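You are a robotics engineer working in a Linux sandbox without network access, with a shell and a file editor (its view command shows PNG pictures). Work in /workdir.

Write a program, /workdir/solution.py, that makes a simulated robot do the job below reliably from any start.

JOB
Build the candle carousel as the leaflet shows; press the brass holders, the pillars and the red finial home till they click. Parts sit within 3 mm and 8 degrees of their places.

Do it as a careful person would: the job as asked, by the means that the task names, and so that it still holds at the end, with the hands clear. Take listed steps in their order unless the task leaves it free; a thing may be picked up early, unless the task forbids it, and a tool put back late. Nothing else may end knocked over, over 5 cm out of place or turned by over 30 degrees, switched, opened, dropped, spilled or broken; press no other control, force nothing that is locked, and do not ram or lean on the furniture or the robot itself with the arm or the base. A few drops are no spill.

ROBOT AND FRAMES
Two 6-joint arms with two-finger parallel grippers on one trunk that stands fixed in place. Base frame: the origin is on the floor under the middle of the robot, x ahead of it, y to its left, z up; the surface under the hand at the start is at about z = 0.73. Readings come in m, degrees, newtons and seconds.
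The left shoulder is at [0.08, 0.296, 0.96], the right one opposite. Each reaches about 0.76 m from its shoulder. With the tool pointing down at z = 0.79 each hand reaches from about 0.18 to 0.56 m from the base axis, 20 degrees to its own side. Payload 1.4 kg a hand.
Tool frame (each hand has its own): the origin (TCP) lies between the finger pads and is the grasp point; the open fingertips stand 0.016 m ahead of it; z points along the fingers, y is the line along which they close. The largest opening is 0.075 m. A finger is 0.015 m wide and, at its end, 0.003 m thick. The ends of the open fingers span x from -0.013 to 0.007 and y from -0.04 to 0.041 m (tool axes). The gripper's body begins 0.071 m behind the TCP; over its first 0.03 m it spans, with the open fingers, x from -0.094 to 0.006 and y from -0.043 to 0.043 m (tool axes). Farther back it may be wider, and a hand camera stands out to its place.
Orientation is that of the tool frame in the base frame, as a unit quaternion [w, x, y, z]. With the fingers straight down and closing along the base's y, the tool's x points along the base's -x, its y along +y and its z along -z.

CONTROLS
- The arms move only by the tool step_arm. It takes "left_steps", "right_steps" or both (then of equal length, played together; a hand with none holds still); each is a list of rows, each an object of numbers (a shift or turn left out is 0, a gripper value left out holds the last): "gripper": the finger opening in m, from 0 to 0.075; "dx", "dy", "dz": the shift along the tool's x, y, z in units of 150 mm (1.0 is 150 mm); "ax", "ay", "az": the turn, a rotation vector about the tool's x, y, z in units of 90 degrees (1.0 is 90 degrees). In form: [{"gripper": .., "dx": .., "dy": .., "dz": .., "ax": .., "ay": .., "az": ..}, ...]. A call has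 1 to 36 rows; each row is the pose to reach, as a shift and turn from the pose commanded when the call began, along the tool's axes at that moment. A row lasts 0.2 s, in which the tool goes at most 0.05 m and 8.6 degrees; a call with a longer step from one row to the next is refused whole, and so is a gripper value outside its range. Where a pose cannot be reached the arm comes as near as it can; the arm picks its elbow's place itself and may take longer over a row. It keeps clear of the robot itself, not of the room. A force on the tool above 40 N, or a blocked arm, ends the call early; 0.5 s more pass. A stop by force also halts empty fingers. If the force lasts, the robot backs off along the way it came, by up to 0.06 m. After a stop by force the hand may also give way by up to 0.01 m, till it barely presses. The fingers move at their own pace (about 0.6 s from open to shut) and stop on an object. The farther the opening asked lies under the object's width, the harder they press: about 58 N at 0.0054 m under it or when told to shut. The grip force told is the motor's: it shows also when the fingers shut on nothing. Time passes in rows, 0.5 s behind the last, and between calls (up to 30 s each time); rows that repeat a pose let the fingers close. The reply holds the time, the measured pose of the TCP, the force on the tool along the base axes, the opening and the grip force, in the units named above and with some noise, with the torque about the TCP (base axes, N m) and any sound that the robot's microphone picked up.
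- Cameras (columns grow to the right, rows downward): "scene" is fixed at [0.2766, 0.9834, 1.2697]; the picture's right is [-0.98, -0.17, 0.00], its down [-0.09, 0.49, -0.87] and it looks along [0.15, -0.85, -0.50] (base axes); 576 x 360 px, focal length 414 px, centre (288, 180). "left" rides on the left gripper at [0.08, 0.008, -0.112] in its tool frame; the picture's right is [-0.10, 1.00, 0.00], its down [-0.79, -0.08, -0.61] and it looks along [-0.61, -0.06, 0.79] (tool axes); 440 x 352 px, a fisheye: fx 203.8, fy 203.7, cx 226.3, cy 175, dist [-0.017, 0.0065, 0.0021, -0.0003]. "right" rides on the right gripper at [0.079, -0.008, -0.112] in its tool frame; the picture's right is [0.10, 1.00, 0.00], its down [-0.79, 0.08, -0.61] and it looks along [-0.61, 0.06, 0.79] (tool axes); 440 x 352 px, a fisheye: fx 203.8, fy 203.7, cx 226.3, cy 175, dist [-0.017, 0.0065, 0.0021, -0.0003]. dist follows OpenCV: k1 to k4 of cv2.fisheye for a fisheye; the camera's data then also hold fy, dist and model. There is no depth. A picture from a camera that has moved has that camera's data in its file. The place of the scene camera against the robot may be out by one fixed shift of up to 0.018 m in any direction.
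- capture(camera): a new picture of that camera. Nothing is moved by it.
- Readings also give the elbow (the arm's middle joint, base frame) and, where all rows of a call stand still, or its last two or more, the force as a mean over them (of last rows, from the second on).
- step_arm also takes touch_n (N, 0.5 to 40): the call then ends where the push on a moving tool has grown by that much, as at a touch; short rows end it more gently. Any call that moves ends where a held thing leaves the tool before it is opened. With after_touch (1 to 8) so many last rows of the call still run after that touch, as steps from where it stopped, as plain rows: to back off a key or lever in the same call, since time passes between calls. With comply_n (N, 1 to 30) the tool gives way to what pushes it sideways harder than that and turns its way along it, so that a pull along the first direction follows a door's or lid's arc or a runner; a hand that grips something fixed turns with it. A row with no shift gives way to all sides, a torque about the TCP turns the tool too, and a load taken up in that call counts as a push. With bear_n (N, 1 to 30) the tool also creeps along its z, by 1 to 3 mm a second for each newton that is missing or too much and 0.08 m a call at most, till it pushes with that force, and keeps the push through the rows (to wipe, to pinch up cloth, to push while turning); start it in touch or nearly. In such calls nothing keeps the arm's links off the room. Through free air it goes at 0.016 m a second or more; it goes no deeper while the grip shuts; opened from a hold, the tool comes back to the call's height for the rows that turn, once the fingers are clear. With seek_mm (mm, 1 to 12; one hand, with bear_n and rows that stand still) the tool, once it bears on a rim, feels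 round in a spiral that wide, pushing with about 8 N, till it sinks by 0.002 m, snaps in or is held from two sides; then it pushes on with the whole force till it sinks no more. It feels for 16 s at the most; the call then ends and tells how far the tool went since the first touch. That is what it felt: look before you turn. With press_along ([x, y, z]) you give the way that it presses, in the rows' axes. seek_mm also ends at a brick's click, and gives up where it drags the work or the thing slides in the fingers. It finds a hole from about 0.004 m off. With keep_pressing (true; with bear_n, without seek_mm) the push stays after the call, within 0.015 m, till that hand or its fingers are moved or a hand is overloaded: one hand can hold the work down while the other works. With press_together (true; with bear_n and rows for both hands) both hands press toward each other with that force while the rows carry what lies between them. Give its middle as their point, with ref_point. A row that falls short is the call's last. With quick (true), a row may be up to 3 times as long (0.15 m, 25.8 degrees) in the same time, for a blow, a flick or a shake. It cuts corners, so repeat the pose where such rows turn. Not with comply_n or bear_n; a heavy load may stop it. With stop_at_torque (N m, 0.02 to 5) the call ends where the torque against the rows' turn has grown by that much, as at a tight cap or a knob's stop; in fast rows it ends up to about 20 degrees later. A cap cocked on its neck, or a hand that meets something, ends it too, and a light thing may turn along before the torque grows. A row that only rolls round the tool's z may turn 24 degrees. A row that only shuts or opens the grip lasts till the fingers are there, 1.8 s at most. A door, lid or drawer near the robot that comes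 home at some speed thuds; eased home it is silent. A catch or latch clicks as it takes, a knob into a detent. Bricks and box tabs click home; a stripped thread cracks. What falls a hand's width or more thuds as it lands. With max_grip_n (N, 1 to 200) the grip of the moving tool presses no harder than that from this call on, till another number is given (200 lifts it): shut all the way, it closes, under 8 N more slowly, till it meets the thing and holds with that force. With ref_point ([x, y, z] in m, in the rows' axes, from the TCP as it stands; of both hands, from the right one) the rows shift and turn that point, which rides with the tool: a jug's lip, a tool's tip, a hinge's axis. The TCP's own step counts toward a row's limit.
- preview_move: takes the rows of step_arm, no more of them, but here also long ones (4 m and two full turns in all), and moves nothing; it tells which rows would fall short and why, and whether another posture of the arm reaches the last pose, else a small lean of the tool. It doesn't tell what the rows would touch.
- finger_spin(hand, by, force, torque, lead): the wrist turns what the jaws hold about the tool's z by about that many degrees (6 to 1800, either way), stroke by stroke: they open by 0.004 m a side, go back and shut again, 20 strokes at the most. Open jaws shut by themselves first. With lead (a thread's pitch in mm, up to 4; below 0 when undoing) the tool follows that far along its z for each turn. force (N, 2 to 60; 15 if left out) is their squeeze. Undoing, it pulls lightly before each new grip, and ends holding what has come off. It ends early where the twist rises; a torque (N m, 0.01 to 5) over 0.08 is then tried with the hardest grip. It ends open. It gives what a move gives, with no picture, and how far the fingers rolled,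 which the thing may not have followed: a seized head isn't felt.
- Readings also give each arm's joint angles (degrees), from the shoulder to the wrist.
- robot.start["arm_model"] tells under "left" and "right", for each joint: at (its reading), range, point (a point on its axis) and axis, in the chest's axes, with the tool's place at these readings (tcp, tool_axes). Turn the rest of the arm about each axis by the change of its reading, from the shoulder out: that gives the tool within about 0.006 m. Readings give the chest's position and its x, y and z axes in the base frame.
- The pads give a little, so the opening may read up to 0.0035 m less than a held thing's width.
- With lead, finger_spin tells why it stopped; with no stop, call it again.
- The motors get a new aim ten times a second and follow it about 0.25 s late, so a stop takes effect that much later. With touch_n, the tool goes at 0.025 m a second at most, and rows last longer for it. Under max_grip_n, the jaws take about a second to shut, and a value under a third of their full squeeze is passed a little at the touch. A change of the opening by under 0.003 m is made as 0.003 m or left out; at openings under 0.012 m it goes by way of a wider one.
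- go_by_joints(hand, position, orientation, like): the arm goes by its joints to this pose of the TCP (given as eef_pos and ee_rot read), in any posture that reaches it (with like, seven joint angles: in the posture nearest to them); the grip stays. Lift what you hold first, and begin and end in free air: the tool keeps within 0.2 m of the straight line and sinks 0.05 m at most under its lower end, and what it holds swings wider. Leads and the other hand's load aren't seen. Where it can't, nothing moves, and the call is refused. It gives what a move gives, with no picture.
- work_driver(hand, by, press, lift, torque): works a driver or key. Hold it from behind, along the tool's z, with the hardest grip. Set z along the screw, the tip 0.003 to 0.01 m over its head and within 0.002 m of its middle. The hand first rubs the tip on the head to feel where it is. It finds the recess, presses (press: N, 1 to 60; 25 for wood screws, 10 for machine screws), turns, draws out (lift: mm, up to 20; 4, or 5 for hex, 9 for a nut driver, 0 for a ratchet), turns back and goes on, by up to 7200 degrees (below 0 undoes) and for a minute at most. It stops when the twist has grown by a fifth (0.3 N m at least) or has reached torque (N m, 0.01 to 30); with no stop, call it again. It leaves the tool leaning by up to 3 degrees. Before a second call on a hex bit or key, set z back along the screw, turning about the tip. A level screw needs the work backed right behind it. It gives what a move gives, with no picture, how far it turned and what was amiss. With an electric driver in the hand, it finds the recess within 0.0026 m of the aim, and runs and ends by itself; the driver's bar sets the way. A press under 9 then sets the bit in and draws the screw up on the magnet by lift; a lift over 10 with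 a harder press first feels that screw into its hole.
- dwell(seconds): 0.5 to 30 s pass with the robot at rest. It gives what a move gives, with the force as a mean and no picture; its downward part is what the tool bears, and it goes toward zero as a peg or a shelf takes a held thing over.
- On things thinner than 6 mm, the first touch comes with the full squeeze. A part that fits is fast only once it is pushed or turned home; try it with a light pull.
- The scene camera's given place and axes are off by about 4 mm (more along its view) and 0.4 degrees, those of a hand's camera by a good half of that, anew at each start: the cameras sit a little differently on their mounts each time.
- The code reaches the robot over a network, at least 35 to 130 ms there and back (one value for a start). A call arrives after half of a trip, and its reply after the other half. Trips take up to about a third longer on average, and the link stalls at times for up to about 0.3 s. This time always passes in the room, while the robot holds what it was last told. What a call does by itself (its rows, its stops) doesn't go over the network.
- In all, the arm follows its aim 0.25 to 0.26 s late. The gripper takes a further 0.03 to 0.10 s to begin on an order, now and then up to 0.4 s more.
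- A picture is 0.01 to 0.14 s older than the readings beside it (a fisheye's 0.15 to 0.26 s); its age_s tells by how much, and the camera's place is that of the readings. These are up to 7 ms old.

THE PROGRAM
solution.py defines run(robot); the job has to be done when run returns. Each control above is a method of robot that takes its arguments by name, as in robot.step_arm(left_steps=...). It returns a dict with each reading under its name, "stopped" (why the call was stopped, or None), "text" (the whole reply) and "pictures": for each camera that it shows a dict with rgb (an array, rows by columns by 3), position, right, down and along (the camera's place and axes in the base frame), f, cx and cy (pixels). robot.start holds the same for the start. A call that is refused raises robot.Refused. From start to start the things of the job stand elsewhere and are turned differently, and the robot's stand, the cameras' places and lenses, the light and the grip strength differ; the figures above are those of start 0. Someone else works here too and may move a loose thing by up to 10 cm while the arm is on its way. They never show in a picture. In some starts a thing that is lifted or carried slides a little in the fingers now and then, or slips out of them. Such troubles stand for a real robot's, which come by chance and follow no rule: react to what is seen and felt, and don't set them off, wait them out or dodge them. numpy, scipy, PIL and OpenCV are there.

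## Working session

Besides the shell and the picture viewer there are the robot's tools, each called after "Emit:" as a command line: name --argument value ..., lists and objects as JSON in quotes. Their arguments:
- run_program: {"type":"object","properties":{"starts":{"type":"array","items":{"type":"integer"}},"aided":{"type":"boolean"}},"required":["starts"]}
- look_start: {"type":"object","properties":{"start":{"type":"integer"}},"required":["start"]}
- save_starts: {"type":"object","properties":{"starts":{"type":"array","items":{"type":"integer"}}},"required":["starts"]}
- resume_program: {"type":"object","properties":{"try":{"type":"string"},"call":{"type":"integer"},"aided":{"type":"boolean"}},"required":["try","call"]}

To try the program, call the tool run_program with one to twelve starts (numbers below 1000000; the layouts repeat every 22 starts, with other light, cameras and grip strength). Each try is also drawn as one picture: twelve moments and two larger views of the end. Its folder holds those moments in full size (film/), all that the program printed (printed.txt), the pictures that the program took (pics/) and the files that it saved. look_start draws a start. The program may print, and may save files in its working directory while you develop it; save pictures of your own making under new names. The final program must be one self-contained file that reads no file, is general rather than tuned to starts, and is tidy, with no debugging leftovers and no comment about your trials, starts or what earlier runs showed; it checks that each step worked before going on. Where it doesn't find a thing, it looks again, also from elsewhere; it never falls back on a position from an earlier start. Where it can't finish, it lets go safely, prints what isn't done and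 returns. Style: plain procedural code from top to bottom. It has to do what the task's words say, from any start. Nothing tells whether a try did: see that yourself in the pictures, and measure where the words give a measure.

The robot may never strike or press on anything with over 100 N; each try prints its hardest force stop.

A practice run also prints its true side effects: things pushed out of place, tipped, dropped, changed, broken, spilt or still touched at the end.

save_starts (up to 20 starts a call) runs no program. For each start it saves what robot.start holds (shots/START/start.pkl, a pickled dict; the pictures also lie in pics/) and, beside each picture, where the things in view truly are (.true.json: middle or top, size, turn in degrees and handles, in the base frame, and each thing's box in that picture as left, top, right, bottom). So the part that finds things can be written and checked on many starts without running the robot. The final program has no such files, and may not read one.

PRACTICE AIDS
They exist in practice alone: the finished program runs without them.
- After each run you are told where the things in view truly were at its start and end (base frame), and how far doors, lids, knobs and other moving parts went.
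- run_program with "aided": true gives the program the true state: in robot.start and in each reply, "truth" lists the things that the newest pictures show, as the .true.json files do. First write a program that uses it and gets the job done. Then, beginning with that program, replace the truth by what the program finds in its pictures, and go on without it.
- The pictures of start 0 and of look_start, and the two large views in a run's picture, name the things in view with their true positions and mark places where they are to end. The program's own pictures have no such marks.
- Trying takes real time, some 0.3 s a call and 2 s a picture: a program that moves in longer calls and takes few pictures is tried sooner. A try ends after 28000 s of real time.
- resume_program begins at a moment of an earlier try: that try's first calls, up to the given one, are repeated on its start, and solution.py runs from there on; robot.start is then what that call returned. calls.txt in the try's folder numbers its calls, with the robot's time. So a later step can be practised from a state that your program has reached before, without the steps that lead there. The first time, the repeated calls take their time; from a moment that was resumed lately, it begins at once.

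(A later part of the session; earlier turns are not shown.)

```bash
cd /workdir && cat src/30_vision.py src/40_space.py
```

```text
# ---------------------------------------------------------------- cameras

VISIBLE = ('seen', 'thin', 'backdrop')


def project(view, X, T=None):
    T = view['T'] if T is None else T
    Y = (X - T[:3, 3]) @ T[:3, :3]
    r = np.hypot(Y[..., 0], Y[..., 1]) + 1e-12
    t = np.arctan2(r, Y[..., 2])
    return Y[..., :2] * (t * np.polyval(view['lens'], t * t) / r)[..., None] * view['f'] + view['centre']


def rays(view, uv):
    xy = (np.asarray(uv, float) - view['centre']) / view['f']
    t = d = norm(xy) + 1e-12
    for _ in range(5):
        t = d / np.polyval(view['lens'], t * t)
    return np.concatenate([xy * (np.sin(t) / d)[..., None], np.cos(t)[..., None]], -1) @ view['T'][:3, :3].T


def lookup(image, uv):
    flat = uv.reshape(len(uv), -1, 2).astype(np.float32)
    return cv2.remap(image, flat, None, cv2.INTER_LINEAR, borderMode=cv2.BORDER_REPLICATE).reshape(uv.shape[:-1] + image.shape[2:])


def develop(picture):
    """A view: the picture with its lens, its log colours and the mask of its usable pixels."""
    image = np.ascontiguousarray(picture['rgb'][..., :3]).astype(np.float32)
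    log = np.log(cv2.GaussianBlur(image, (0, 0), .6) + 10)
    y, x = np.mgrid[:image.shape[0], :image.shape[1]]
    mask = (np.hypot(x - picture['cx'], y - picture['cy']) < 206) & (x > 4) & (x < image.shape[1] - 5) & (y > 4) & (y < 223)
    return dict(image=image, colours=np.dstack([log[..., 0] - log[..., 1], log[..., 1] - log[..., 2], log.mean(2)]),
                mask=mask.astype(np.uint8), f=np.array([picture['f'], picture['fy']]), centre=np.array([picture['cx'], picture['cy']]),
                lens=np.r_[picture['dist'][::-1], 1])


def hide(view, X, border):
    """Takes the hull of the points X out of the view's mask."""
    X = X[(X - view['T'][:3, 3]) @ view['T'][:3, 2] > .005]
    if len(X):
        hull = cv2.convexHull(project(view, X).round().astype(np.int32))
        cv2.fillConvexPoly(view['mask'], hull, 0)
        cv2.polylines(view['mask'], [hull], True, 0, 2 * border - 1)


# ---------------------------------------------------------------- the model's edges in a picture

def hit(body, eye, D):
    """Distance along the unit rays D at which they enter the body."""
    T, t = body['T'], np.full(len(D), np.inf)
    m = apply(T, body['middle']) - eye
    near = np.nonzero(m @ m - np.maximum(D @ m, 0) ** 2 < body['reach'] ** 2)[0]
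    if not len(near):
        return t
    e, d = (eye - T[:3, 3]) @ T[:3, :3], D[near] @ T[:3, :3]
    with np.errstate(all='ignore'):
        if 'size' in body:
            t0, t1 = (body['middle'] - body['size'] / 2 - e) / d, (body['middle'] + body['size'] / 2 - e) / d
            enter = np.minimum(t0, t1).max(1)
            t[near] = np.where((enter < np.maximum(t0, t1).min(1)) & (enter > 0), enter, np.inf)
            return t
        if 'corners' in body:
            s, C = -e[2] / d[:, 2], body['corners']
            inward = np.cross(UP, np.roll(C, -1, 0) - C)
            t[near] = np.where((s > 0) & ((e + s[:, None] * d) @ inward.T > (C * inward).sum(1)).all(1), s, np.inf)
            return t
        r0, z0 = body['profile'][:-1].T
        dr, dz = np.diff(body['profile'], axis=0).T
        dx, dy, dw = d.T[:, :, None]
        flat = np.abs(dz) < 1e-6
        k = dr / np.where(flat, 1, dz)
        q = r0 + k * (e[2] - z0)
        A, B, C = dx * dx + dy * dy - (k * dw) ** 2, e[0] * dx + e[1] * dy - q * k * dw, e[0] ** 2 + e[1] ** 2 - q * q
        s = np.where(flat, (z0 - e[2]) / dw, (-B - np.sign(dz) * np.sqrt(B * B - A * C)) / A)
        f = np.where(flat, (np.hypot(e[0] + s * dx, e[1] + s * dy) - r0) / dr, (e[2] + s * dw - z0) / dz)
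        t[near] = np.where((f >= 0) & (f <= 1) & (s > 0), s, np.inf).min(1)
    return t


def cast(scene, eye, D):
    t = np.stack([hit(body, eye, D) for body in scene])
    return t.min(0), np.where(np.isfinite(t.min(0)), t.argmin(0), -1)


def edge_rows(X, tangent, outward, kind):
    return np.column_stack([X, np.broadcast_to(tangent, X.shape), np.broadcast_to(outward, X.shape), np.broadcast_to(kind, len(X))])


def fractions(length, step, least=1):
    n = max(least, int(length / step))
    return (np.arange(n)[:, None] + .5) / n


def ring(radius, step):
    a = 2 * np.pi * fractions(2 * np.pi * radius, step, 10)[:, 0]
    return np.stack([np.cos(a), np.sin(a), 0 * a], 1), np.stack([-np.sin(a), np.cos(a), 0 * a], 1)


def block_outline(body, e, step):
    rows, axis, half = [np.zeros((0, 10))], np.eye(3), body['size'] / 2
    for i, j, k in ((0, 1, 2), (1, 2, 0), (2, 0, 1)):
        for a, b in ((1, 1), (1, -1), (-1, 1), (-1, -1)):
            p = body['middle'] + a * half[j] * axis[j] + b * half[k] * axis[k]
            faces = int(a * (e - p)[j] > 0) + int(b * (e - p)[k] > 0)
            if faces:
                along = 2 * fractions(2 * half[i], step * (2 if half[i] > .15 else 1)) - 1
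                rows.append(edge_rows(p + along * half[i] * axis[i], axis[i], a * axis[j] + b * axis[k], faces - 1))
    return rows


def lathe_outline(body, e, step):
    rows, P = [np.zeros((0, 10))], body['profile']
    d = np.diff(P, axis=0)
    N = unit(np.stack([d[:, 1], -d[:, 0]], 1))
    for i, (r, z) in enumerate(P[:-1]):
        if i and r > 0:
            U, tangent = ring(r, step)
            sight = np.stack([U @ e - r, np.full(len(U), e[2] - z)], 1)
            before, after, m = sight @ N[i - 1] > 0, sight @ N[i] > 0, N[i - 1] + N[i]
            rim = (before != after) & (d[i - 1, 0] * d[i, 1] > d[i - 1, 1] * d[i, 0])
            keep = rim | (before & after & (N[i - 1] @ N[i] < .5))
            rows.append(edge_rows(r * U + z * UP, tangent, m[0] * U + m[1] * UP, 1 - rim)[keep])
        if N[i, 0] > 1e-3 and norm(d[i]) > step / 2:
            cosine = (r - N[i, 1] * (e[2] - z) / N[i, 0]) / (np.hypot(e[0], e[1]) + 1e-9)
            S = P[i] + fractions(norm(d[i]), step) * d[i]
            for side in (-1, 1) if abs(cosine) < 1 else ():
                a = np.arctan2(e[1], e[0]) + side * np.arccos(cosine)
                U = np.array([np.cos(a), np.sin(a), 0])
                rows.append(edge_rows(S[:, :1] * U + S[:, 1:] * UP, unit(d[i, 0] * U + d[i, 1] * UP), N[i, 0] * U + N[i, 1] * UP, 0))
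    return rows


def plate_outline(body, e, step):
    C = body['corners']
    return [edge_rows(a + d * fractions(norm(d), 2 * step), unit(d), np.cross(d, UP), 0) for a, d in zip(C[:-1], np.diff(C, axis=0))]


def outline(body, eye, step):
    """Rows of place, tangent, outward direction and kind (0 silhouette, 1 crease, 2 hole) along a body's edges."""
    T = body['T']
    e = (eye - T[:3, 3]) @ T[:3, :3]
    rows = (block_outline if 'size' in body else lathe_outline if 'profile' in body else plate_outline)(body, e, step)
    for x, y, z, r in body['holes']:
        if (e[2] > z) == (z > 0):
            U, tangent = ring(r, min(step, .002))
            rows.append(edge_rows(r * U + [x, y, z], tangent, U, 2))
    rows = np.vstack(rows)
    return np.column_stack([apply(T, rows[:, :3]), rows[:, 3:6] @ T[:3, :3].T, rows[:, 6:9] @ T[:3, :3].T, rows[:, 9]])


def edges(view, scene, chosen, pixels=3.):
    """The visible edge points of the chosen bodies, with the colour step expected across each."""
    eye, rows = view['T'][:3, 3], []
    for i in chosen:
        found = outline(scene[i], eye, pixels * max(norm(apply(scene[i]['T'], scene[i]['middle']) - eye), .1) / view['f'][0])
        rows.append(np.column_stack([found, np.full(len(found), i)]))
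    rows = np.vstack(rows)
    u, v = np.clip(project(view, rows[:, :3]).round().astype(int), 0, np.array(view['mask'].shape[::-1]) - 1).T
    rows = rows[view['mask'][v, u] > 0]
    X, kind, body = rows[:, :3], rows[:, 9], rows[:, 10].astype(int)
    side = unit(np.cross(X - eye, rows[:, 3:6]))
    side *= np.where((side * rows[:, 6:9]).sum(1) < 0, -1, 1)[:, None]
    t, behind = cast(scene, eye, unit(unit(X - eye) + side * (kind == 0)[:, None] * .3 / view['f'][0]))
    colours = np.array([MATERIALS[b['colour']][:3] for b in scene] + [MATERIALS['room'][:3]], float)
    want = colours[behind] - colours[body]
    want[kind == 1], want[kind == 2] = 0, (0, 0, 2)
    keep = t > norm(X - eye) - .001
    return dict(X=X[keep], side=side[keep], want=want[keep], body=body[keep], kind=kind[keep])


def geometry(view, edge):
    """Each edge point's pixel, its normal in the picture, and the shift along that normal for a shift of the point."""
    X = edge['X']
    uv = project(view, X)
    J = (project(view, X[:, None] + 1e-5 * np.eye(3)) - uv[:, None]) / 1e-5
    normal = unit(np.einsum('ni,nij->nj', np.cross(edge['side'], unit(X - view['T'][:3, 3])), J)[:, ::-1] * [1, -1])
    gain = np.einsum('nij,nj->ni', J, normal)
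    sign = np.sign((gain * edge['side']).sum(1))[:, None]
    return uv, normal * sign, gain * sign


def likeness(step, want):
    """How much a colour step looks like the expected one, from 0 to 1."""
    want, step = want * [1, 1, .35], step * [1, 1, .5]
    size, plain = norm(want), .6 * norm(step)
    s = np.where(size > .2, np.maximum((step * want).sum(-1) / (size + 1e-6), .35 * plain), plain)
    return s * s / (s * s + .07 ** 2 + (.15 * size) ** 2)


def search(view, edge, sigma):
    """For each edge point: the offset in pixels of the picture's best edge along the normal, its quality, and the gain."""
    if not len(edge['X']):
        return np.zeros(0), np.zeros(0), np.zeros((0, 3))
    uv, normal, gain = geometry(view, edge)
    n = 2 * int(np.ceil(2.5 * sigma) + 3)
    d = np.arange(-n, n + 1) / 2
    P, beside = uv[:, None] + d[:, None] * normal[:, None], .8 * (normal[:, ::-1] * [1, -1])[:, None]
    F = (lookup(view['colours'], P + beside) + lookup(view['colours'], P - beside)) / 2
    C = lookup(view['image'], P + beside) + lookup(view['image'], P - beside) + lookup(view['image'], P)
    G = norm(C[:, 4:] - C[:, :-4] + C[:, 3:-1] - C[:, 1:-3])
    peak = np.pad((G[:, 1:-1] >= G[:, :-2]) & (G[:, 1:-1] > G[:, 2:]), ((0, 0), (1, 1)))
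    quality = likeness(F[:, 4:] - F[:, :-4], edge['want'][:, None]) * peak * (lookup(view['mask'], P[:, 2:-2]) > 0)
    k = np.clip((quality * np.exp(-.5 * (d[2:-2] / sigma) ** 2)).argmax(1), 1, len(d) - 6)
    i = np.arange(len(k))
    a, b, c = G[i, k - 1], G[i, k], G[i, k + 1]
    return d[k + 2] + .5 * np.clip(.5 * (a - c) / (a - 2 * b + c - 1e-6), -.5, .5), quality[i, k], gain


def twist(gain, X, T):
    return np.hstack([gain, np.cross(X - T[:3, 3], gain)])


def solve(J, d, quality, sigma, prior, offset):
    """The robust step x that explains the edge offsets d = J x, and its covariance; the estimate is `offset` from its prior."""
    x = np.zeros(len(prior))
    for _ in range(4):
        w = quality / (1 + ((d - J @ x) / (.4 * sigma)) ** 2) / sigma ** 2
        cov = np.linalg.inv(J.T @ (w[:, None] * J) + prior)
        x = cov @ (J.T @ (w * d) - prior @ offset)
    return x, cov


def scatter(pairs, cov, pivot=None):
    """Tries many moves drawn from cov, of the camera or else of the edges about a pivot; returns the best."""
    cases, root = [], np.linalg.cholesky(cov)
    for view, edge in pairs:
        use = RNG.permutation(np.nonzero(norm(edge['want'] * [1, 1, .35]) > .2)[0])[:300]
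        if len(use):
            uv, normal, _ = geometry(view, edge)
            X, T = edge['X'][use], view['T'] if pivot is None else pivot
            flow = np.stack([project(view, X + 1e-5 * (x[:3] + np.cross(x[3:], X - T[:3, 3]))) - uv[use] for x in np.eye(6)]) / 1e-5
            cases.append((view, uv[use], normal[use], edge['want'][use], root.T @ flow.reshape(6, -1) * (-1 if pivot is None else 1)))
    z = np.vstack([np.zeros(6), RNG.standard_normal((2000, 6))])
    for gap, shrink in ((4, .35), (3, .18), (2, .08), (1.5, 0)) if cases else ():
        scores = []
        for view, uv, normal, want, flow in cases:
            F, P = cv2.GaussianBlur(view['colours'], (0, 0), gap / 2), uv + (z @ flow).reshape(len(z), -1, 2)
            scores.append(np.where(lookup(view['mask'], P) > 0, likeness(lookup(F, P + gap * normal) - lookup(F, P - gap * normal), want), .3))
        best = z[np.argsort(.002 * (z * z).sum(1) - np.hstack(scores).mean(1))[:16]]
        z = np.vstack([best, np.repeat(best, 25, 0) + shrink * RNG.standard_normal((400, 6))])
    return root @ z[0]


def locate(view, cov, base_cov):
    """Refines the camera's pose against the kit and what is built, and with it the pose of the loose base."""
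    start, base = view['T'], where('base')
    prior = np.linalg.inv(np.block([[cov, np.zeros((6, 6))], [np.zeros((6, 6)), base_cov]]))
    scene = bodies(VISIBLE)
    chosen = [i for i, b in enumerate(scene) if b['role'] != 'backdrop' and 'kit' in b['names']]
    if np.trace(cov[3:, 3:]) > np.radians(.5) ** 2:
        view['T'] = moved(start, scatter([(view, edges(view, scene, chosen, 4))], 2 * cov))
    for sigma in (3, 1.5, 1):
        edge = edges(view, scene, chosen)
        d, quality, gain = search(view, edge, sigma)
        on_base = np.array(['base' in b['names'] for b in scene])[edge['body'], None]
        J = np.hstack([-twist(gain, edge['X'], view['T']), twist(gain, edge['X'], where('base')) * on_base])
        x, left = solve(J, d, quality, sigma, prior, np.r_[change(start, view['T']), change(base, where('base'))])
        view['T'] = moved(view['T'], x[:6])
        put('base', moved(where('base'), x[6:]))
        scene = bodies(VISIBLE)
    view['cov'], view['fit'] = left[:6, :6], np.sum(quality * (np.abs(d - J @ x) < 1)) / (len(d) + 20)


def refine(free, views, start):
    """Fits the poses of things and cameras to the edges in the views, with priors about their poses `start`."""
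    cameras = {view['hand']: view for view in views if view['hand'] in free}
    prior, first = np.linalg.inv(block_diag(*free.values())), next(iter(free))
    for sigma in (2.5, 1.5, 1, 1):
        scene, now = bodies(VISIBLE), {key: cameras[key]['T'] if key in cameras else where(key) for key in free}
        chosen, rows = [i for i, b in enumerate(scene) if set(b['names']) & set(free)], []
        for view in views:
            edge = edges(view, scene, chosen, 2)
            d, quality, gain = search(view, edge, sigma)
            rides = [np.array([key in b['names'] for b in scene])[edge['body']] - 1. * (key == view['hand']) for key in free]
            own = np.array([b['names'][0] == first for b in scene])[edge['body']] & (edge['kind'] != 1)
            rows.append((d, quality * np.where(edge['kind'] == 1, .3, 1), own, np.hstack([twist(gain, edge['X'], now[key]) * r[:, None] for key, r in zip(free, rides)])))
        d, quality, own, J = [np.concatenate(a) for a in zip(*rows)]
        offset = [change(start[key] if key in cameras else now[key] @ inv(WORLD[key]['T']) @ start[key], now[key]) for key in free]
        x, _ = solve(J, d, quality, sigma, prior, np.concatenate(offset))
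        for key, step in sorted(zip(free, x.reshape(-1, 6)), key=lambda item: -len(family(item[0]))):
            if key in cameras:
                cameras[key]['T'] = moved(now[key], step)
                follow(key, cameras[key])
            else:
                put(key, moved(now[key], step))
    return np.sum((quality * (np.abs(d - J @ x) < 1))[own]) / (own.sum() + 3)


def fit(free, views, wide=False):
    """Refines the poses of things together; `free` tells the covariance of each, and may also name the hand of a fresh view.
    The first thing may be searched for more widely. Returns the share of its edges that were found."""
    start = {key: WORLD[key]['T'] for key in free if key in WORLD} | {view['hand']: view['T'] for view in views}
    if wide:
        first, scene, results = next(iter(free)), bodies(VISIBLE), []
        T, chosen = where(first), [i for i, b in enumerate(scene) if first in b['names']]
        jump = scatter([(view, edges(view, scene, chosen, 2)) for view in views], free[first], T)
        for x, bonus in ((0 * jump, .02), (jump, 0)):
            put(first, moved(T, x))
            share = refine({first: free[first]}, views, start)
            results.append((share + bonus, share, where(first)))
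        _, share, T = max(results, key=lambda result: result[0])
        put(first, T)
        if len(free) == 1:
            return share
    return refine(free, views, start)


# ---------------------------------------------------------------- room to move

# height along the tool, x of the finger's far edge and its thickness (mm)
FINGER = [(14.5, -6, 3), (10, -10.5, 4.5), (4, -14, 6), (-3, -19.5, 7.2), (-11, -25, 9.4), (-20, -31, 12), (-31, -41, 16), (-45, -55, 20), (-59, -94, 24)]
WRIST = np.array([(x, y, -81, 12) for x in (-84, -62, -42, -22, 0) for y in (-34, -12, 12, 34)] + [(-44, 0, z, 33) for z in (-110, -135, -160, -185)]
                 + [(-88, 0, -166, 35), (89, 0, -124, 26)] + [(x, 0, -126, 11) for x in (-5, 10, 25, 40, 55)]) / 1000
TRUNK = [block('room', (400, 850, 76), (-45, 0, 775)), lathe('room', disc(50, 0, 700), (0, 0, 850))]
TRUNK += [lathe('room', disc(40, 0, 130), (60, y, 850)) for y in (-300, 300)]


def hand_balls(opening):
    """Rows of x, y, z, radius that fill the hand, in the tool's frame."""
    finger = [(x, side * (opening * 500 + thick / 2), z, thick / 2) for z, far, thick in FINGER for side in (-1, 1)
              for x in np.linspace(far + thick / 2, 7 - thick / 2, 4 + (z < -50))]
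    return np.vstack([np.array(finger) / 1000, WRIST])


def load_balls(kind):
    """Balls that fill a part, in its own frame."""
    balls = []
    for body in SHAPES[kind]:
        if 'size' in body:
            balls += [(0, y, .005, .012) for y in np.linspace(-.07, .07, 9)]
        for r, low, high in body.get('solids', ()):
            if r > .016:
                t = (high - low) / 2
                balls += [(x, y, low + t, t) for x, y, _ in ring(r - t, .015)[0] * (r - t)]
            else:
                balls += [(0, 0, z, r) for z in low + (high - low) * fractions(high - low, max(r, .008))[:, 0]]
    return np.array(balls)


def arm_balls(hand, Q, balls):
    """The centres and radii of the balls of hand and arm at the joint angles Q."""
    frames = chain(hand, Q)
    joints = [T[..., None, :3, 3] for T in frames]
    links = [joints[a] + (joints[a + 1] - joints[a]) * np.linspace(start, 1, n)[:, None] for a, start, n in ((1, .4, 4), (2, .15, 7))]
    centres = np.concatenate([apply(frames[-1], balls[:, :3])] + links, -2)
    return centres, np.r_[balls[:, 3], np.full(11, .04)]


def distance(body, X):
    Y = (X - body['T'][:3, 3]) @ body['T'][:3, :3]
    if 'size' in body:
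        d = np.abs(Y - body['middle']) - body['size'] / 2
        return norm(np.maximum(d, 0)) + np.minimum(d.max(-1), 0)
    r, low, high = np.array(body['solids']).T
    a, b = np.hypot(Y[:, 0], Y[:, 1])[:, None] - r, np.abs(Y[:, 2:] - (low + high) / 2) - (high - low) / 2
    return (np.hypot(np.maximum(a, 0), np.maximum(b, 0)) + np.minimum(np.maximum(a, b), 0)).min(1)


def gaps(hand, Q, balls, scene, allowance, cap):
    if not len(Q):
        return np.zeros(0)
    X, radius = arm_balls(hand, Q, balls)
    radius = radius + allowance * np.r_[np.clip(norm(balls[:, :3]) / .1 - .2, 0, 1), np.ones(11)]
    n, gap = len(radius), np.full(X.shape[0] * X.shape[1], cap)
    X, radius = X.reshape(-1, 3), np.tile(radius, len(Q))
    squares, lowest = (X * X).sum(1), X[:, 2] - radius - cap
    for body in scene:
        middle = apply(body['T'], body['middle'])
        top = middle[2] + (np.abs(body['T'][2, :3]) @ body['size'] / 2 if 'size' in body else body['reach'])
        near = np.nonzero((squares - 2 * X @ middle + middle @ middle < (body['reach'] + radius + cap) ** 2) & (lowest < top))[0]
        if len(near):
            gap[near] = np.minimum(gap[near], distance(body, X[near]) - radius[near])
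    return gap.reshape(-1, n).min(1)


def trunk(hand):
    return [dict(body, T=pose(ARM[hand]['error'][6:9]) @ body['T']) for body in TRUNK]


def room(hand, Q, balls, scene, allowance=0., cap=.05):
    """The least gap, up to cap, between arm and scene at each of the joint angles Q; balls far from the fingertips count as larger.
    The robot keeps its own distance from its trunk, and does so by its readings."""
    found = []
    for part in np.array_split(Q, len(Q) // 1000 + 1):
        gap, near = gaps(hand, part, balls, scene, allowance, cap), forward(hand, part)[:, 0, 3] < .35
        read = part[near] - ARM[hand]['true'] + ARM[hand]['q']
        gap[near] = np.minimum(gap[near], gaps(hand, read, balls, trunk(hand), 0, cap + .01) - .01)
        found.append(gap)
    return np.concatenate(found)


def arm_bodies(hand, q, opening):
    """An arm at the joint angles q, as an obstacle for the other."""
    T, wide = forward(hand, q), opening * 1000
    X, radius = arm_balls(hand, q, WRIST)
    found = [dict(lathe('room', disc(1000 * r + 10, -1000 * r - 10, 1000 * r + 10)), T=pose(x)) for x, r in zip(X, radius) if r > .02]
    boxes = [((120, max(wide + 66, 100), 60), (-.043, 0, -.1)), ((62, wide + 44, 60), (-.019, 0, -.04)), ((110, 36, 36), (.03, 0, -.144))]
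    return found + [dict(block('room', size), T=T @ pose(at)) for size, at in boxes]


def obstacles(hand, without=(), other_arm=True):
    """All that this hand may run into."""
    scene = bodies(('seen', 'backdrop', 'solid'), (hand,) + tuple(without)) + trunk(hand)
    other = ARM[OTHER[hand]]
    return scene + (arm_bodies(OTHER[hand], other['true'], other['opening']) if other_arm else [])


def own_balls(hand):
    """The balls of the hand as it is, with what it carries."""
    balls = [hand_balls(ARM[hand]['opening'])]
    for name, thing in WORLD.items():
        if thing['parent'] == hand:
            load = load_balls(thing['kind'])
            balls.append(np.column_stack([apply(thing['T'], load[:, :3]), load[:, 3]]))
    return np.vstack(balls)


def travel(a, b):
    """Roughly how far the hand goes between two sets of joint angles."""
    return norm((a - b) * [.5, .5, .4, .25, .18, .12])


def between(a, b, step):
    return np.linspace(a, b, int(np.ceil(travel(a, b) / step)) + 1)[1:] if travel(a, b) > 1e-9 else b[None]


def route(hand, goal, margin, attempts):
    """Waypoints of a free path from the arm's place to the joint angles `goal`, or None. Tries a straight path, raised ones, then random ones."""
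    start, balls, scene = ARM[hand]['true'], own_balls(hand), obstacles(hand)
    ends = room(hand, np.array([start, goal]), balls, scene)
    if ends[1] < .004:
        return None

    def free(a, b):
        Q = between(a, b, .012)
        need = np.minimum(ends[0] - .003 + .15 * travel(Q, start), ends[1] - .003 + .15 * travel(Q, goal))
        good = room(hand, Q, balls, scene) >= np.minimum(need, margin)
        return Q[:len(Q) if good.all() else good.argmin()], good.all()

    def shortened(path):
        short = [start]
        while len(path) > 1:
            path = path[next(i for i in range(len(path) - 1, 0, -1) if i == 1 or free(path[0], path[i])[1]):]
            short.append(path[0])
        return short[1:]

    if free(start, goal)[1]:
        return [goal]
    for lift in (.03, .06, .1, .15):
        for back in (0, .6):
            path = [start, *inverse(hand, pose(lift * np.array([-back, 0, 1])) @ forward(hand, np.array([start, goal]))), goal]
            if leeway(np.array(path[1:3])).min() > 2 and all(free(a, b)[1] for a, b in zip(path[:-1], path[1:])):
                return shortened(path)
    trees = [[[start]], [[goal]]]
    for attempt in range(attempts):
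        target = start + (goal - start) * RNG.random() + RNG.standard_normal(6) * min(.12 + .004 * attempt, .5) - [0, .2, .05, 0, 0, 0]
        target, tips = np.clip(target, LOW, HIGH), {}
        for side in (attempt % 2, 1 - attempt % 2):
            branch = min(trees[side], key=lambda path: travel(path[-1], target))
            Q, reached = free(branch[-1], target)
            if not len(Q):
                break
            target, tips[side] = Q[-1], branch + [Q[-1]]
            trees[side].append(tips[side])
        if len(tips) == 2 and reached:
            return shortened(tips[0] + tips[1][-2::-1])
    return None
```

```bash
cd /workdir && cat src/50_arm.py src/60_watch.py
```

```text
# ---------------------------------------------------------------- what the arms read, and where they truly are

WIDE = .075
BACKLASH = np.radians([.35, 0, 0, 0, 0, 0])
DRIFT = spread(1.1, .25)
STIFFNESS = np.array([80, 80, 80, 10, 10, 10])
JOINT = np.eye(6)
MOUNT = {'left': pose((.0795, .0077, -.1121), turn(np.radians([-28.45, -31.36, 91.76]))),
         'right': pose((.0795, -.0077, -.1121), turn(np.radians([-30.58, -27.72, 81.08])))}
# the outline of a fingertip as its camera sees it (mm, y from the finger's inner face)
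TIP = np.array([(-31.1, 0, -21.4), (-21.1, 0, -5.4), (-14.2, 0, 3.7), (-8.2, .4, 13.7), (4.8, .8, 18.6), (4.8, 3.8, 16.7),
                (4.8, 5.4, 7.7), (4.8, 7.2, -3.3), (4.8, 11.2, -17.3)]) / 1000


def read_joints(reply, hand):
    """The joint readings, sharpened by the finer reading of the tool's pose."""
    a, s = np.radians(reply[hand + '_joint angles']), -SIDE[hand]
    q = np.array([s * a[0], a[1], a[3], a[4], s * (a[5] - np.pi / 2), s * a[6]])
    read = pose(reply[hand + '_eef_pos'] + ARM[hand]['error'][6:9], Rotation.from_quat(np.roll(reply[hand + '_ee_rot'], -1)).as_matrix())
    weight = np.repeat([1e4, 1.2e3], 3)
    J = np.vstack([jacobian(hand, q, read[:3, 3]) * weight[:, None], np.eye(6) / 6e-4])
    return q + np.linalg.lstsq(J, np.r_[change(forward(hand, q), read) * weight, np.zeros(6)], rcond=None)[0]


def wake(robot):
    """An arm's error has 20 terms: 6 joint offsets, the shoulder's shift (3) and lean (2), 3 for sag and 6 local ones."""
    WORLD.clear()
    for hand in SIDE:
        sizes = np.r_[np.radians([2, 1.2, 1.2, 2.5, 2.5, 2.5]), .014, .014, .005, .008, .008, .04, .03, .1, np.sqrt(np.diag(DRIFT))]
        arm = ARM[hand] = dict(error=np.zeros(20), cov=np.diag(sizes ** 2), slack=np.zeros(6), mount=MOUNT[hand], mount_cov=spread(2.5, .001),
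                               lag=np.radians([.43, .53, 1.09, 1.29, 1.1, .91]), sag=np.radians([0, -.26, -.19, -.07, 0, 0]), still=True)
        arm['q'] = arm['aim'] = read_joints(robot.start, hand)
    note(robot.start)
    resume(robot)


def error_gain(hand, q, point):
    """How the pose of a point that rides on the tool depends on the terms of the arm's error."""
    T, J, eye = forward(hand, q), jacobian(hand, q, point), np.eye(3)
    sag = J * jacobian(hand, q, apply(T, (-.03, 0, -.12)))[2]
    lean = np.vstack([np.cross(eye, point - shoulder(hand)).T, eye])
    local = np.vstack([np.cross(eye, point - T[:3, 3]).T, eye])
    return np.hstack([J, np.eye(6, 3), lean[:, :2], sag[:, 1:4], np.eye(6, 3), local])


def reckon(hand):
    arm = ARM[hand]
    q = arm['q'] + arm['slack'] + arm['error'][:6]
    T = forward(hand, q)
    arm['T'] = moved(T, error_gain(hand, q, T[:3, 3])[:, 9:] @ arm['error'][9:])
    arm['true'] = inverse(hand, arm['T'])


def note(reply):
    """Takes in a reply. What is known of an arm's local error fades as the arm moves on."""
    SOUNDS.extend(line for line in reply['text'].splitlines() if line.startswith('heard'))
    for hand, arm in ARM.items():
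        q = read_joints(reply, hand)
        keep = np.exp(-max(travel(q, arm['q']) - .0005, 0) / .2)
        fade = np.r_[np.ones(14), np.full(6, keep)]
        arm['error'], arm['cov'] = arm['error'] * fade, arm['cov'] * np.outer(fade, fade)
        arm['cov'][14:, 14:] += (1 - keep ** 2) * DRIFT
        arm['slack'] = np.clip(arm['slack'] - (q - arm['q']), -BACKLASH / 2, BACKLASH / 2)
        arm.update(q=q, opening=reply[hand + '_opening'], force=np.array(reply[hand + '_wrist_force']), angles=list(reply[hand + '_joint angles']))
        reckon(hand)
    return reply


def follow(hand, view):
    """Sets the hand to where its fresh view was taken from."""
    ARM[hand]['error'][14:] += change(where(hand), view['T'] @ inv(ARM[hand]['mount']))
    reckon(hand)


def learn(hand, H, expected, view):
    """Updates the arm's error from a camera pose that was expected and then measured."""
    arm = ARM[hand]
    S = H @ arm['cov'] @ H.T
    gain = arm['cov'] @ H.T @ np.linalg.inv(S)
    arm['error'] = arm['error'] + gain @ change(expected, view['T'])
    arm['cov'] = arm['cov'] - gain @ (S - view['cov']) @ gain.T
    reckon(hand)
    follow(hand, view)


def calibrate(hand, view):
    """Finds the camera's place on its hand from the outline of the empty fingers."""
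    arm, rows = ARM[hand], []
    for side in (-1, 1):
        P = (TIP + [0, arm['opening'] / 2, 0]) * [1, side, 1]
        rows += [np.r_[a + f * (b - a), (a - b) * side] for a, b in zip(P[:-1], P[1:]) for f in (.125, .375, .625, .875)]
    X, tangent = np.split(np.array(rows), 2, 1)
    bare = dict(view, T=arm['mount'])
    for sigma in (4, 2, 1):
        edge = dict(X=X, side=unit(np.cross(X - bare['T'][:3, 3], tangent)), want=np.tile([0, 0, 1.2], (len(X), 1)))
        d, quality, gain = search(bare, edge, sigma)
        x, cov = solve(-twist(gain, X, bare['T']), d, quality, sigma, np.linalg.inv(arm['mount_cov']), change(arm['mount'], bare['T']))
        bare['T'] = moved(bare['T'], x)
    arm['mount'], arm['mount_cov'] = bare['T'], cov + spread(.4, .001)


def hide_hand(view, hand, border):
    T, half = where(hand), ARM[hand]['opening'] / 2
    for side in (-1, 1):
        levels = [[(x, side * (half + y / 1000), z / 1000) for x in (far / 1000, .007) for y in (0, thick)] for z, far, thick in [(16, -4, 3)] + FINGER + [(-75, -94, 26)]]
        for a, b in zip(levels[:-1], levels[1:]):
            hide(view, apply(T, a + b), border)


def hide_arm(view, hand):
    X, radius = arm_balls(hand, ARM[hand]['true'], WRIST)
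    for x, r in zip(X, radius):
        across = np.linalg.svd((x - view['T'][:3, 3])[None])[2][1:]
        if norm(x - view['T'][:3, 3]) > 1.5 * r:
            hide(view, x + (r + .004) * ring(1, 1)[0][:, :2] @ across, 2)


def hide_trunk(view, hand):
    height, width = view['mask'].shape
    y, x = np.mgrid[2:height:4, 2:width:4]
    index = cast(trunk(hand), view['T'][:3, 3], rays(view, np.column_stack([x.ravel(), y.ravel()])))[1]
    view['mask'][cv2.resize(cv2.dilate(np.uint8(index >= 0).reshape(x.shape), np.ones((3, 3))), (width, height)) > 0] = 0


def shoot(robot, hand, bare=False):
    """A picture from where the hand is believed to be, with the robot masked out."""
    if not ARM[hand]['still'] or not ARM[OTHER[hand]]['still']:
        note(robot.dwell(seconds=.5))
        for arm in ARM.values():
            arm['still'] = True
    view = develop(robot.capture(camera=hand)['pictures'][hand])
    if bare:
        calibrate(hand, view)
    view['T'], view['hand'] = where(hand) @ ARM[hand]['mount'], hand
    hide_hand(view, hand, 2)
    hide_hand(view, OTHER[hand], 1)
    hide_arm(view, OTHER[hand])
    hide_trunk(view, hand)
    return view


def place_view(hand, view, touched=False):
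    """Locates a view's camera against the kit; this also corrects the arm's error. After a touch, arm and base may have given way."""
    arm, expected = ARM[hand], view['T']
    H = error_gain(hand, arm['true'], expected[:3, 3])
    arm['cov'][14:, 14:] += spread(2, .5) if touched else spread(.3, .08)
    base = where('base')
    locate(view, H @ arm['cov'] @ H.T, spread((2, 2, .01), (.01, .01, 1)) if touched else spread((.1, .1, .01), (.01, .01, .05)))
    if view['fit'] > .25:
        learn(hand, H, expected, view)
    else:
        view['T'], view['cov'] = expected, H @ arm['cov'] @ H.T
        put('base', base)
    return view


def look(robot, hand, bare=False, touched=False):
    return place_view(hand, shoot(robot, hand, bare), touched)


# ---------------------------------------------------------------- moving

def rows(hand, Q, opening=None):
    steps = inv(forward(hand, ARM[hand]['aim'])) @ forward(hand, Q)
    turns = rotvec(steps[:, :3, :3])
    for i in range(1, len(turns)):
        turns[i] = min(turns[i], turns[i] - 2 * np.pi * unit(turns[i]), key=lambda v: norm(v - turns[i - 1]))
    values = np.hstack([steps[:, :3, 3] / .15, turns / (np.pi / 2)])
    grip = {} if opening is None else {'gripper': float(opening)}
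    return {hand + '_steps': [dict(zip(('dx', 'dy', 'dz', 'ax', 'ay', 'az'), row), **grip) for row in values.tolist()]}


def allowed(robot, hand, Q):
    """Whether the robot would let the arm follow these true joint angles."""
    Q = Q[np.unique(np.linspace(0, len(Q) - 1, 30).round().astype(int))] - (ARM[hand]['true'] - ARM[hand]['q'])
    try:
        text = robot.preview_move(**rows(hand, np.clip(Q, LOW, HIGH)))['text']
        if 'fall short' in text or leeway(Q[-1]) <= 0: say('   preview', D(Q[-1]).round(), len(Q), text[:200])  #D
        return leeway(Q[-1]) > 0 and 'fall short' not in text
    except robot.Refused:
        return False


def resume(robot):
    """Sets the aims of both arms to where they are; at the start and after a stop they are not known."""
    for hand, arm in ARM.items():
        arm['aim'], arm['still'] = arm['q'], False
        T = forward(hand, arm['aim'])
        try:
            reply = note(robot.go_by_joints(hand=hand, position=(T[:3, 3] - arm['error'][6:9]).tolist(), like=arm['angles'],
                                            orientation=np.roll(Rotation.from_matrix(T[:3, :3]).as_quat(), 1).tolist()))
            heard(hand, reply)  #D
        except robot.Refused as refusal:
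            say('resume refused', refusal)  #D
            continue
        if reply['stopped']:
            arm['aim'] = arm['q']


def command(robot, hand, Q, opening=None, **options):
    """Sends rows of motor aims; tells whether all of them ran."""
    arm, Q = ARM[hand], np.clip(Q, LOW, HIGH)
    steps = inv(forward(hand, np.vstack([arm['aim'], Q[:-1]]))) @ forward(hand, Q)
    counts = np.maximum(norm(steps[:, :3, 3]) / .13, norm(rotvec(steps[:, :3, :3])) / .41).astype(int) + 1
    Q = np.vstack([np.linspace(a, b, n + 1)[1:] for a, b, n in zip([arm['aim'], *Q], Q, counts)])
    while True:
        turned = norm(rotvec((inv(forward(hand, arm['aim'])) @ forward(hand, Q[:36]))[:, :3, :3]))
        count = max(np.cumprod(turned < 2.3).sum(), 1)
        before = dict(arm)  #D
        try:
            reply = note(robot.step_arm(**rows(hand, Q[:count], opening), quick=True, **options))
        except robot.Refused as refusal:
            say('   REFUSED', refusal)  #D
            return False
        record(hand, before, Q[:count], reply)  #D
        arm['aim'], arm['still'], Q = Q[count - 1], False, Q[count:]
        heard(hand, reply)  #D
        if reply['stopped'] or 'out of reach' in reply['text']:
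            resume(robot)
            if 'left the tool' in reply['text'] and opening is None:
                grip(robot, hand, 0)
            return False
        if not len(Q):
            return True


def friction(hand, q):
    """By how much each joint trails its aim. At the shoulder this grows with the weight that it bears."""
    weight = np.sin(np.cumsum(q[..., 1:4], -1) - [0, .24, 0]) @ np.radians([1, .61, .2])
    return ARM[hand]['lag'] + np.abs(weight)[..., None] * JOINT[1]


def drive(robot, hand, Q, opening=None):
    """Follows true joint angles row by row. Each aim leads by the joint's friction, which is learned from long moves."""
    arm, ways = ARM[hand], [np.zeros(6)]
    Q = np.asarray(Q) - (arm['true'] - arm['q'] - arm['slack'])
    for step in np.diff(np.vstack([arm['q'] + arm['slack'], Q]), axis=0):
        ways.append(np.clip(ways[-1] + step / np.radians(.08), -1, 1))
    ways = np.array(ways[1:])
    Q = Q + ways * BACKLASH / 2
    if not command(robot, hand, Q + ways * friction(hand, Q) + arm['sag'], opening):
        return False
    if travel(Q[0], Q[-1]) > .08:
        short = .06 * np.clip(Q[-1] - arm['q'], -.007, .007) * (np.abs(ways[-4:].sum(0)) == 4)
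        arm['lag'], arm['sag'] = arm['lag'] + short * ways[-1], arm['sag'] + short * (arm['sag'] != 0)
    return True


def ease(Q, step=.035):
    """Rows along the waypoints Q that start and end gently."""
    s = np.r_[0, np.cumsum(np.maximum(travel(Q[1:], Q[:-1]), np.abs(np.diff(Q, axis=0)).sum(1) * .12) + 1e-9)]
    f = np.linspace(0, 1, int(np.ceil(1.4 * s[-1] / step)) + 3)[1:]
    f = f - .8 * np.sin(2 * np.pi * f) / (2 * np.pi)
    return np.stack([np.interp(f * s[-1], s, column) for column in Q.T], 1)


def go(robot, hand, T, opening=None):
    """Takes the hand to a pose along a free path, if it can a plain one; tells whether there was one."""
    goal = inverse(hand, T)
    for margin, attempts in ((.03, 0), (.02, 0), (.03, 120), (.045, 120), (.018, 200), (.01, 200)) if leeway(goal) > -1 else ():
        path = route(hand, goal, margin, attempts)
        Q = path and ease(np.array([ARM[hand]['true']] + path))
        if path and allowed(robot, hand, Q):
            return drive(robot, hand, Q, opening)
    say('no way for', hand, T[:3, 3], 'leeway %.0f' % leeway(goal), 'gaps', room(hand, np.array([ARM[hand]['true'], goal]), own_balls(hand), obstacles(hand)) * 1000)  #D
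    return False


def straight(hand, T0, T1, n):
    x = change(T0, T1)
    return inverse(hand, np.array([moved(T0, f * x) for f in np.linspace(0, 1, n + 1)[1:]]))


def glide(robot, hand, T, step=.008, opening=None):
    """Moves the hand along a straight line."""
    Q = straight(hand, where(hand), T, 10)
    return drive(robot, hand, ease(np.vstack([ARM[hand]['true'], Q]), step), opening)


def grip(robot, hand, opening, force=200):
    arm = ARM[hand]
    return command(robot, hand, [arm['q'] + arm['sag']] * (5 if force > 50 else 9), opening, max_grip_n=force)


def nudge(robot, hand, dq):
    """A small step of some joints. For the smallest steps, a short pulse frees the joint from its friction for a moment."""
    arm, way = ARM[hand], np.sign(dq)
    gain, onset, soft = np.array([.53, .55, .5, .45, .5, .5]), np.radians([.19, .06, 0, -.08, .05, 0]), np.radians([.12, .1, .2, .2, .24, .2])
    dq, lag = dq + (arm['slack'] + way * BACKLASH / 2) * np.abs(way), friction(hand, arm['true'])
    small = np.abs(dq) < np.radians([.5, .4, 0, .6, .6, 0])
    pulse = way * (1.5 * lag + onset + soft * np.log(np.expm1(np.abs(dq * small) / gain / soft) + .01)) + .7 * arm['sag'] * np.abs(way)
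    rest, lead = arm['q'] + arm['sag'], dq + way * lag
    command(robot, hand, [rest, rest + np.where(small, pulse, lead), rest + np.where(small, dq, lead)])


def settle(robot, hand, points, targets, tolerance, tries):
    """Nudges points of the tool to their targets until they are within the tolerance along x, y and z.
    Each nudge uses those joints that promise the least miss."""
    for _ in range(tries):
        at = apply(where(hand), points).reshape(-1, 3)
        miss = (targets - at) / tolerance
        if norm(miss).max() < 1:
            return
        J, options = np.array([jacobian(hand, ARM[hand]['true'], x) for x in at]), []
        J, miss = np.vstack([*J[:, :3] / np.reshape(tolerance, (-1, 1)), J[0, 3:] / np.radians(3)]), np.r_[miss.ravel(), 0, 0, 0]
        for used in itertools.product((0, 1), repeat=6):
            dq = np.linalg.lstsq(J * used, miss, rcond=None)[0] * used
            doubt = np.minimum(np.radians([.06, .14, .3, .08, .05, .15]) + .2 * np.abs(dq), np.radians([.15, .2, .3, .25, .2, .15]) + .05 * np.abs(dq))
            options.append((norm(J @ dq - miss) ** 2 + .5 * np.sum((J * doubt * used) ** 2) + 1e3 * (not any(used)), dq))
        nudge(robot, hand, min(options, key=lambda option: option[0])[1])


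# ---------------------------------------------------------------- choosing where to look from

def vantages(hand, X, across, ahead, n=2500):
    """Tool poses, best first, from which this hand's camera sees the points X and much of the kit, if it can square to the
    direction `across`. They keep clear of the other arm, also at the joint angles `ahead`."""
    target, mount, other = X.mean(0), ARM[hand]['mount'], OTHER[hand]
    azimuth, rise = bearing(hand, target) + RNG.uniform(-110, 110, n), RNG.uniform(8 if target[2] < MAT + .1 else -5, 60, n)
    reach = RNG.uniform(.13, .33, n)
    sight = (spin(2, np.radians(azimuth)) @ spin(1, np.radians(rise)))[:, :3, 0]
    eye = target - sight * reach[:, None]
    T = pointing(np.zeros(3), azimuth + RNG.uniform(-45, 45, n), 90 - rise - RNG.uniform(-5, 40, n))
    T[:, :3, 3] = eye - T[:, :3, :3] @ mount[:3, 3]
    seen, Q = unit(apply(inv(T @ mount), X)), inverse(hand, T)
    clear = (seen[..., 1] < -.2) | ((np.abs(seen[..., 0]) < .18) & (seen[..., 1] < .05))
    good = (leeway(Q) > 4) & (clear & (seen[..., 2] > .76)).all(1)
    T, Q, eye, sight, reach = T[good], Q[good], eye[good], sight[good], reach[good]
    if not len(T):
        return T
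    scene = obstacles(hand) + [body for q in ahead for body in arm_bodies(other, q, WIDE)]
    load = [name for name in WORLD if WORLD[name]['parent'] == other]
    gap = room(hand, Q, own_balls(hand), scene + [dict(b, T=pose(-.05 * UP) @ b['T']) for b in bodies(('seen', 'solid')) if b['names'][0] in load])
    balls, radius = arm_balls(other, ARM[other]['true'], hand_balls(ARM[other]['opening']))
    scene, shown = [b for b in bodies(('seen',)) if b['names'][0] not in load], np.zeros(len(T))
    for x in X:
        D = unit(eye - x)
        blocked = ((balls - x) @ D.T > 0) & (norm(balls - x)[:, None] ** 2 - ((balls - x) @ D.T) ** 2 < (radius[:, None] + .002) ** 2)
        shown += ~blocked.any(0) & (cast([b for b in scene if distance(b, x[None])[0] > .001], x, D)[0] > reach)
    marks = unit(apply(inv(T @ mount), apply(where('base'), .108 * ring(1, .5)[0] + .02 * UP)))
    kit = ((marks[..., 1] < .15) & (marks[..., 2] > .62)).mean(1)
    score = shown / len(X) * .13 / reach * np.minimum(gap / .03, 1) * (.3 + .7 * kit) * (.15 + np.cross(sight, unit(across * [1, 1, 0]))[:, 2] ** 2)
    order = np.argsort(.08 * travel(Q, ARM[hand]['true']) - score)
    return T[order[gap[order] > .018]]


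def watch(robot, hand, X, across, ahead=()):
    """Takes the hand to a place from which its camera sees the points X."""
    return any(go(robot, hand, T, WIDE) for T in vantages(hand, X, across, ahead)[:5])
```

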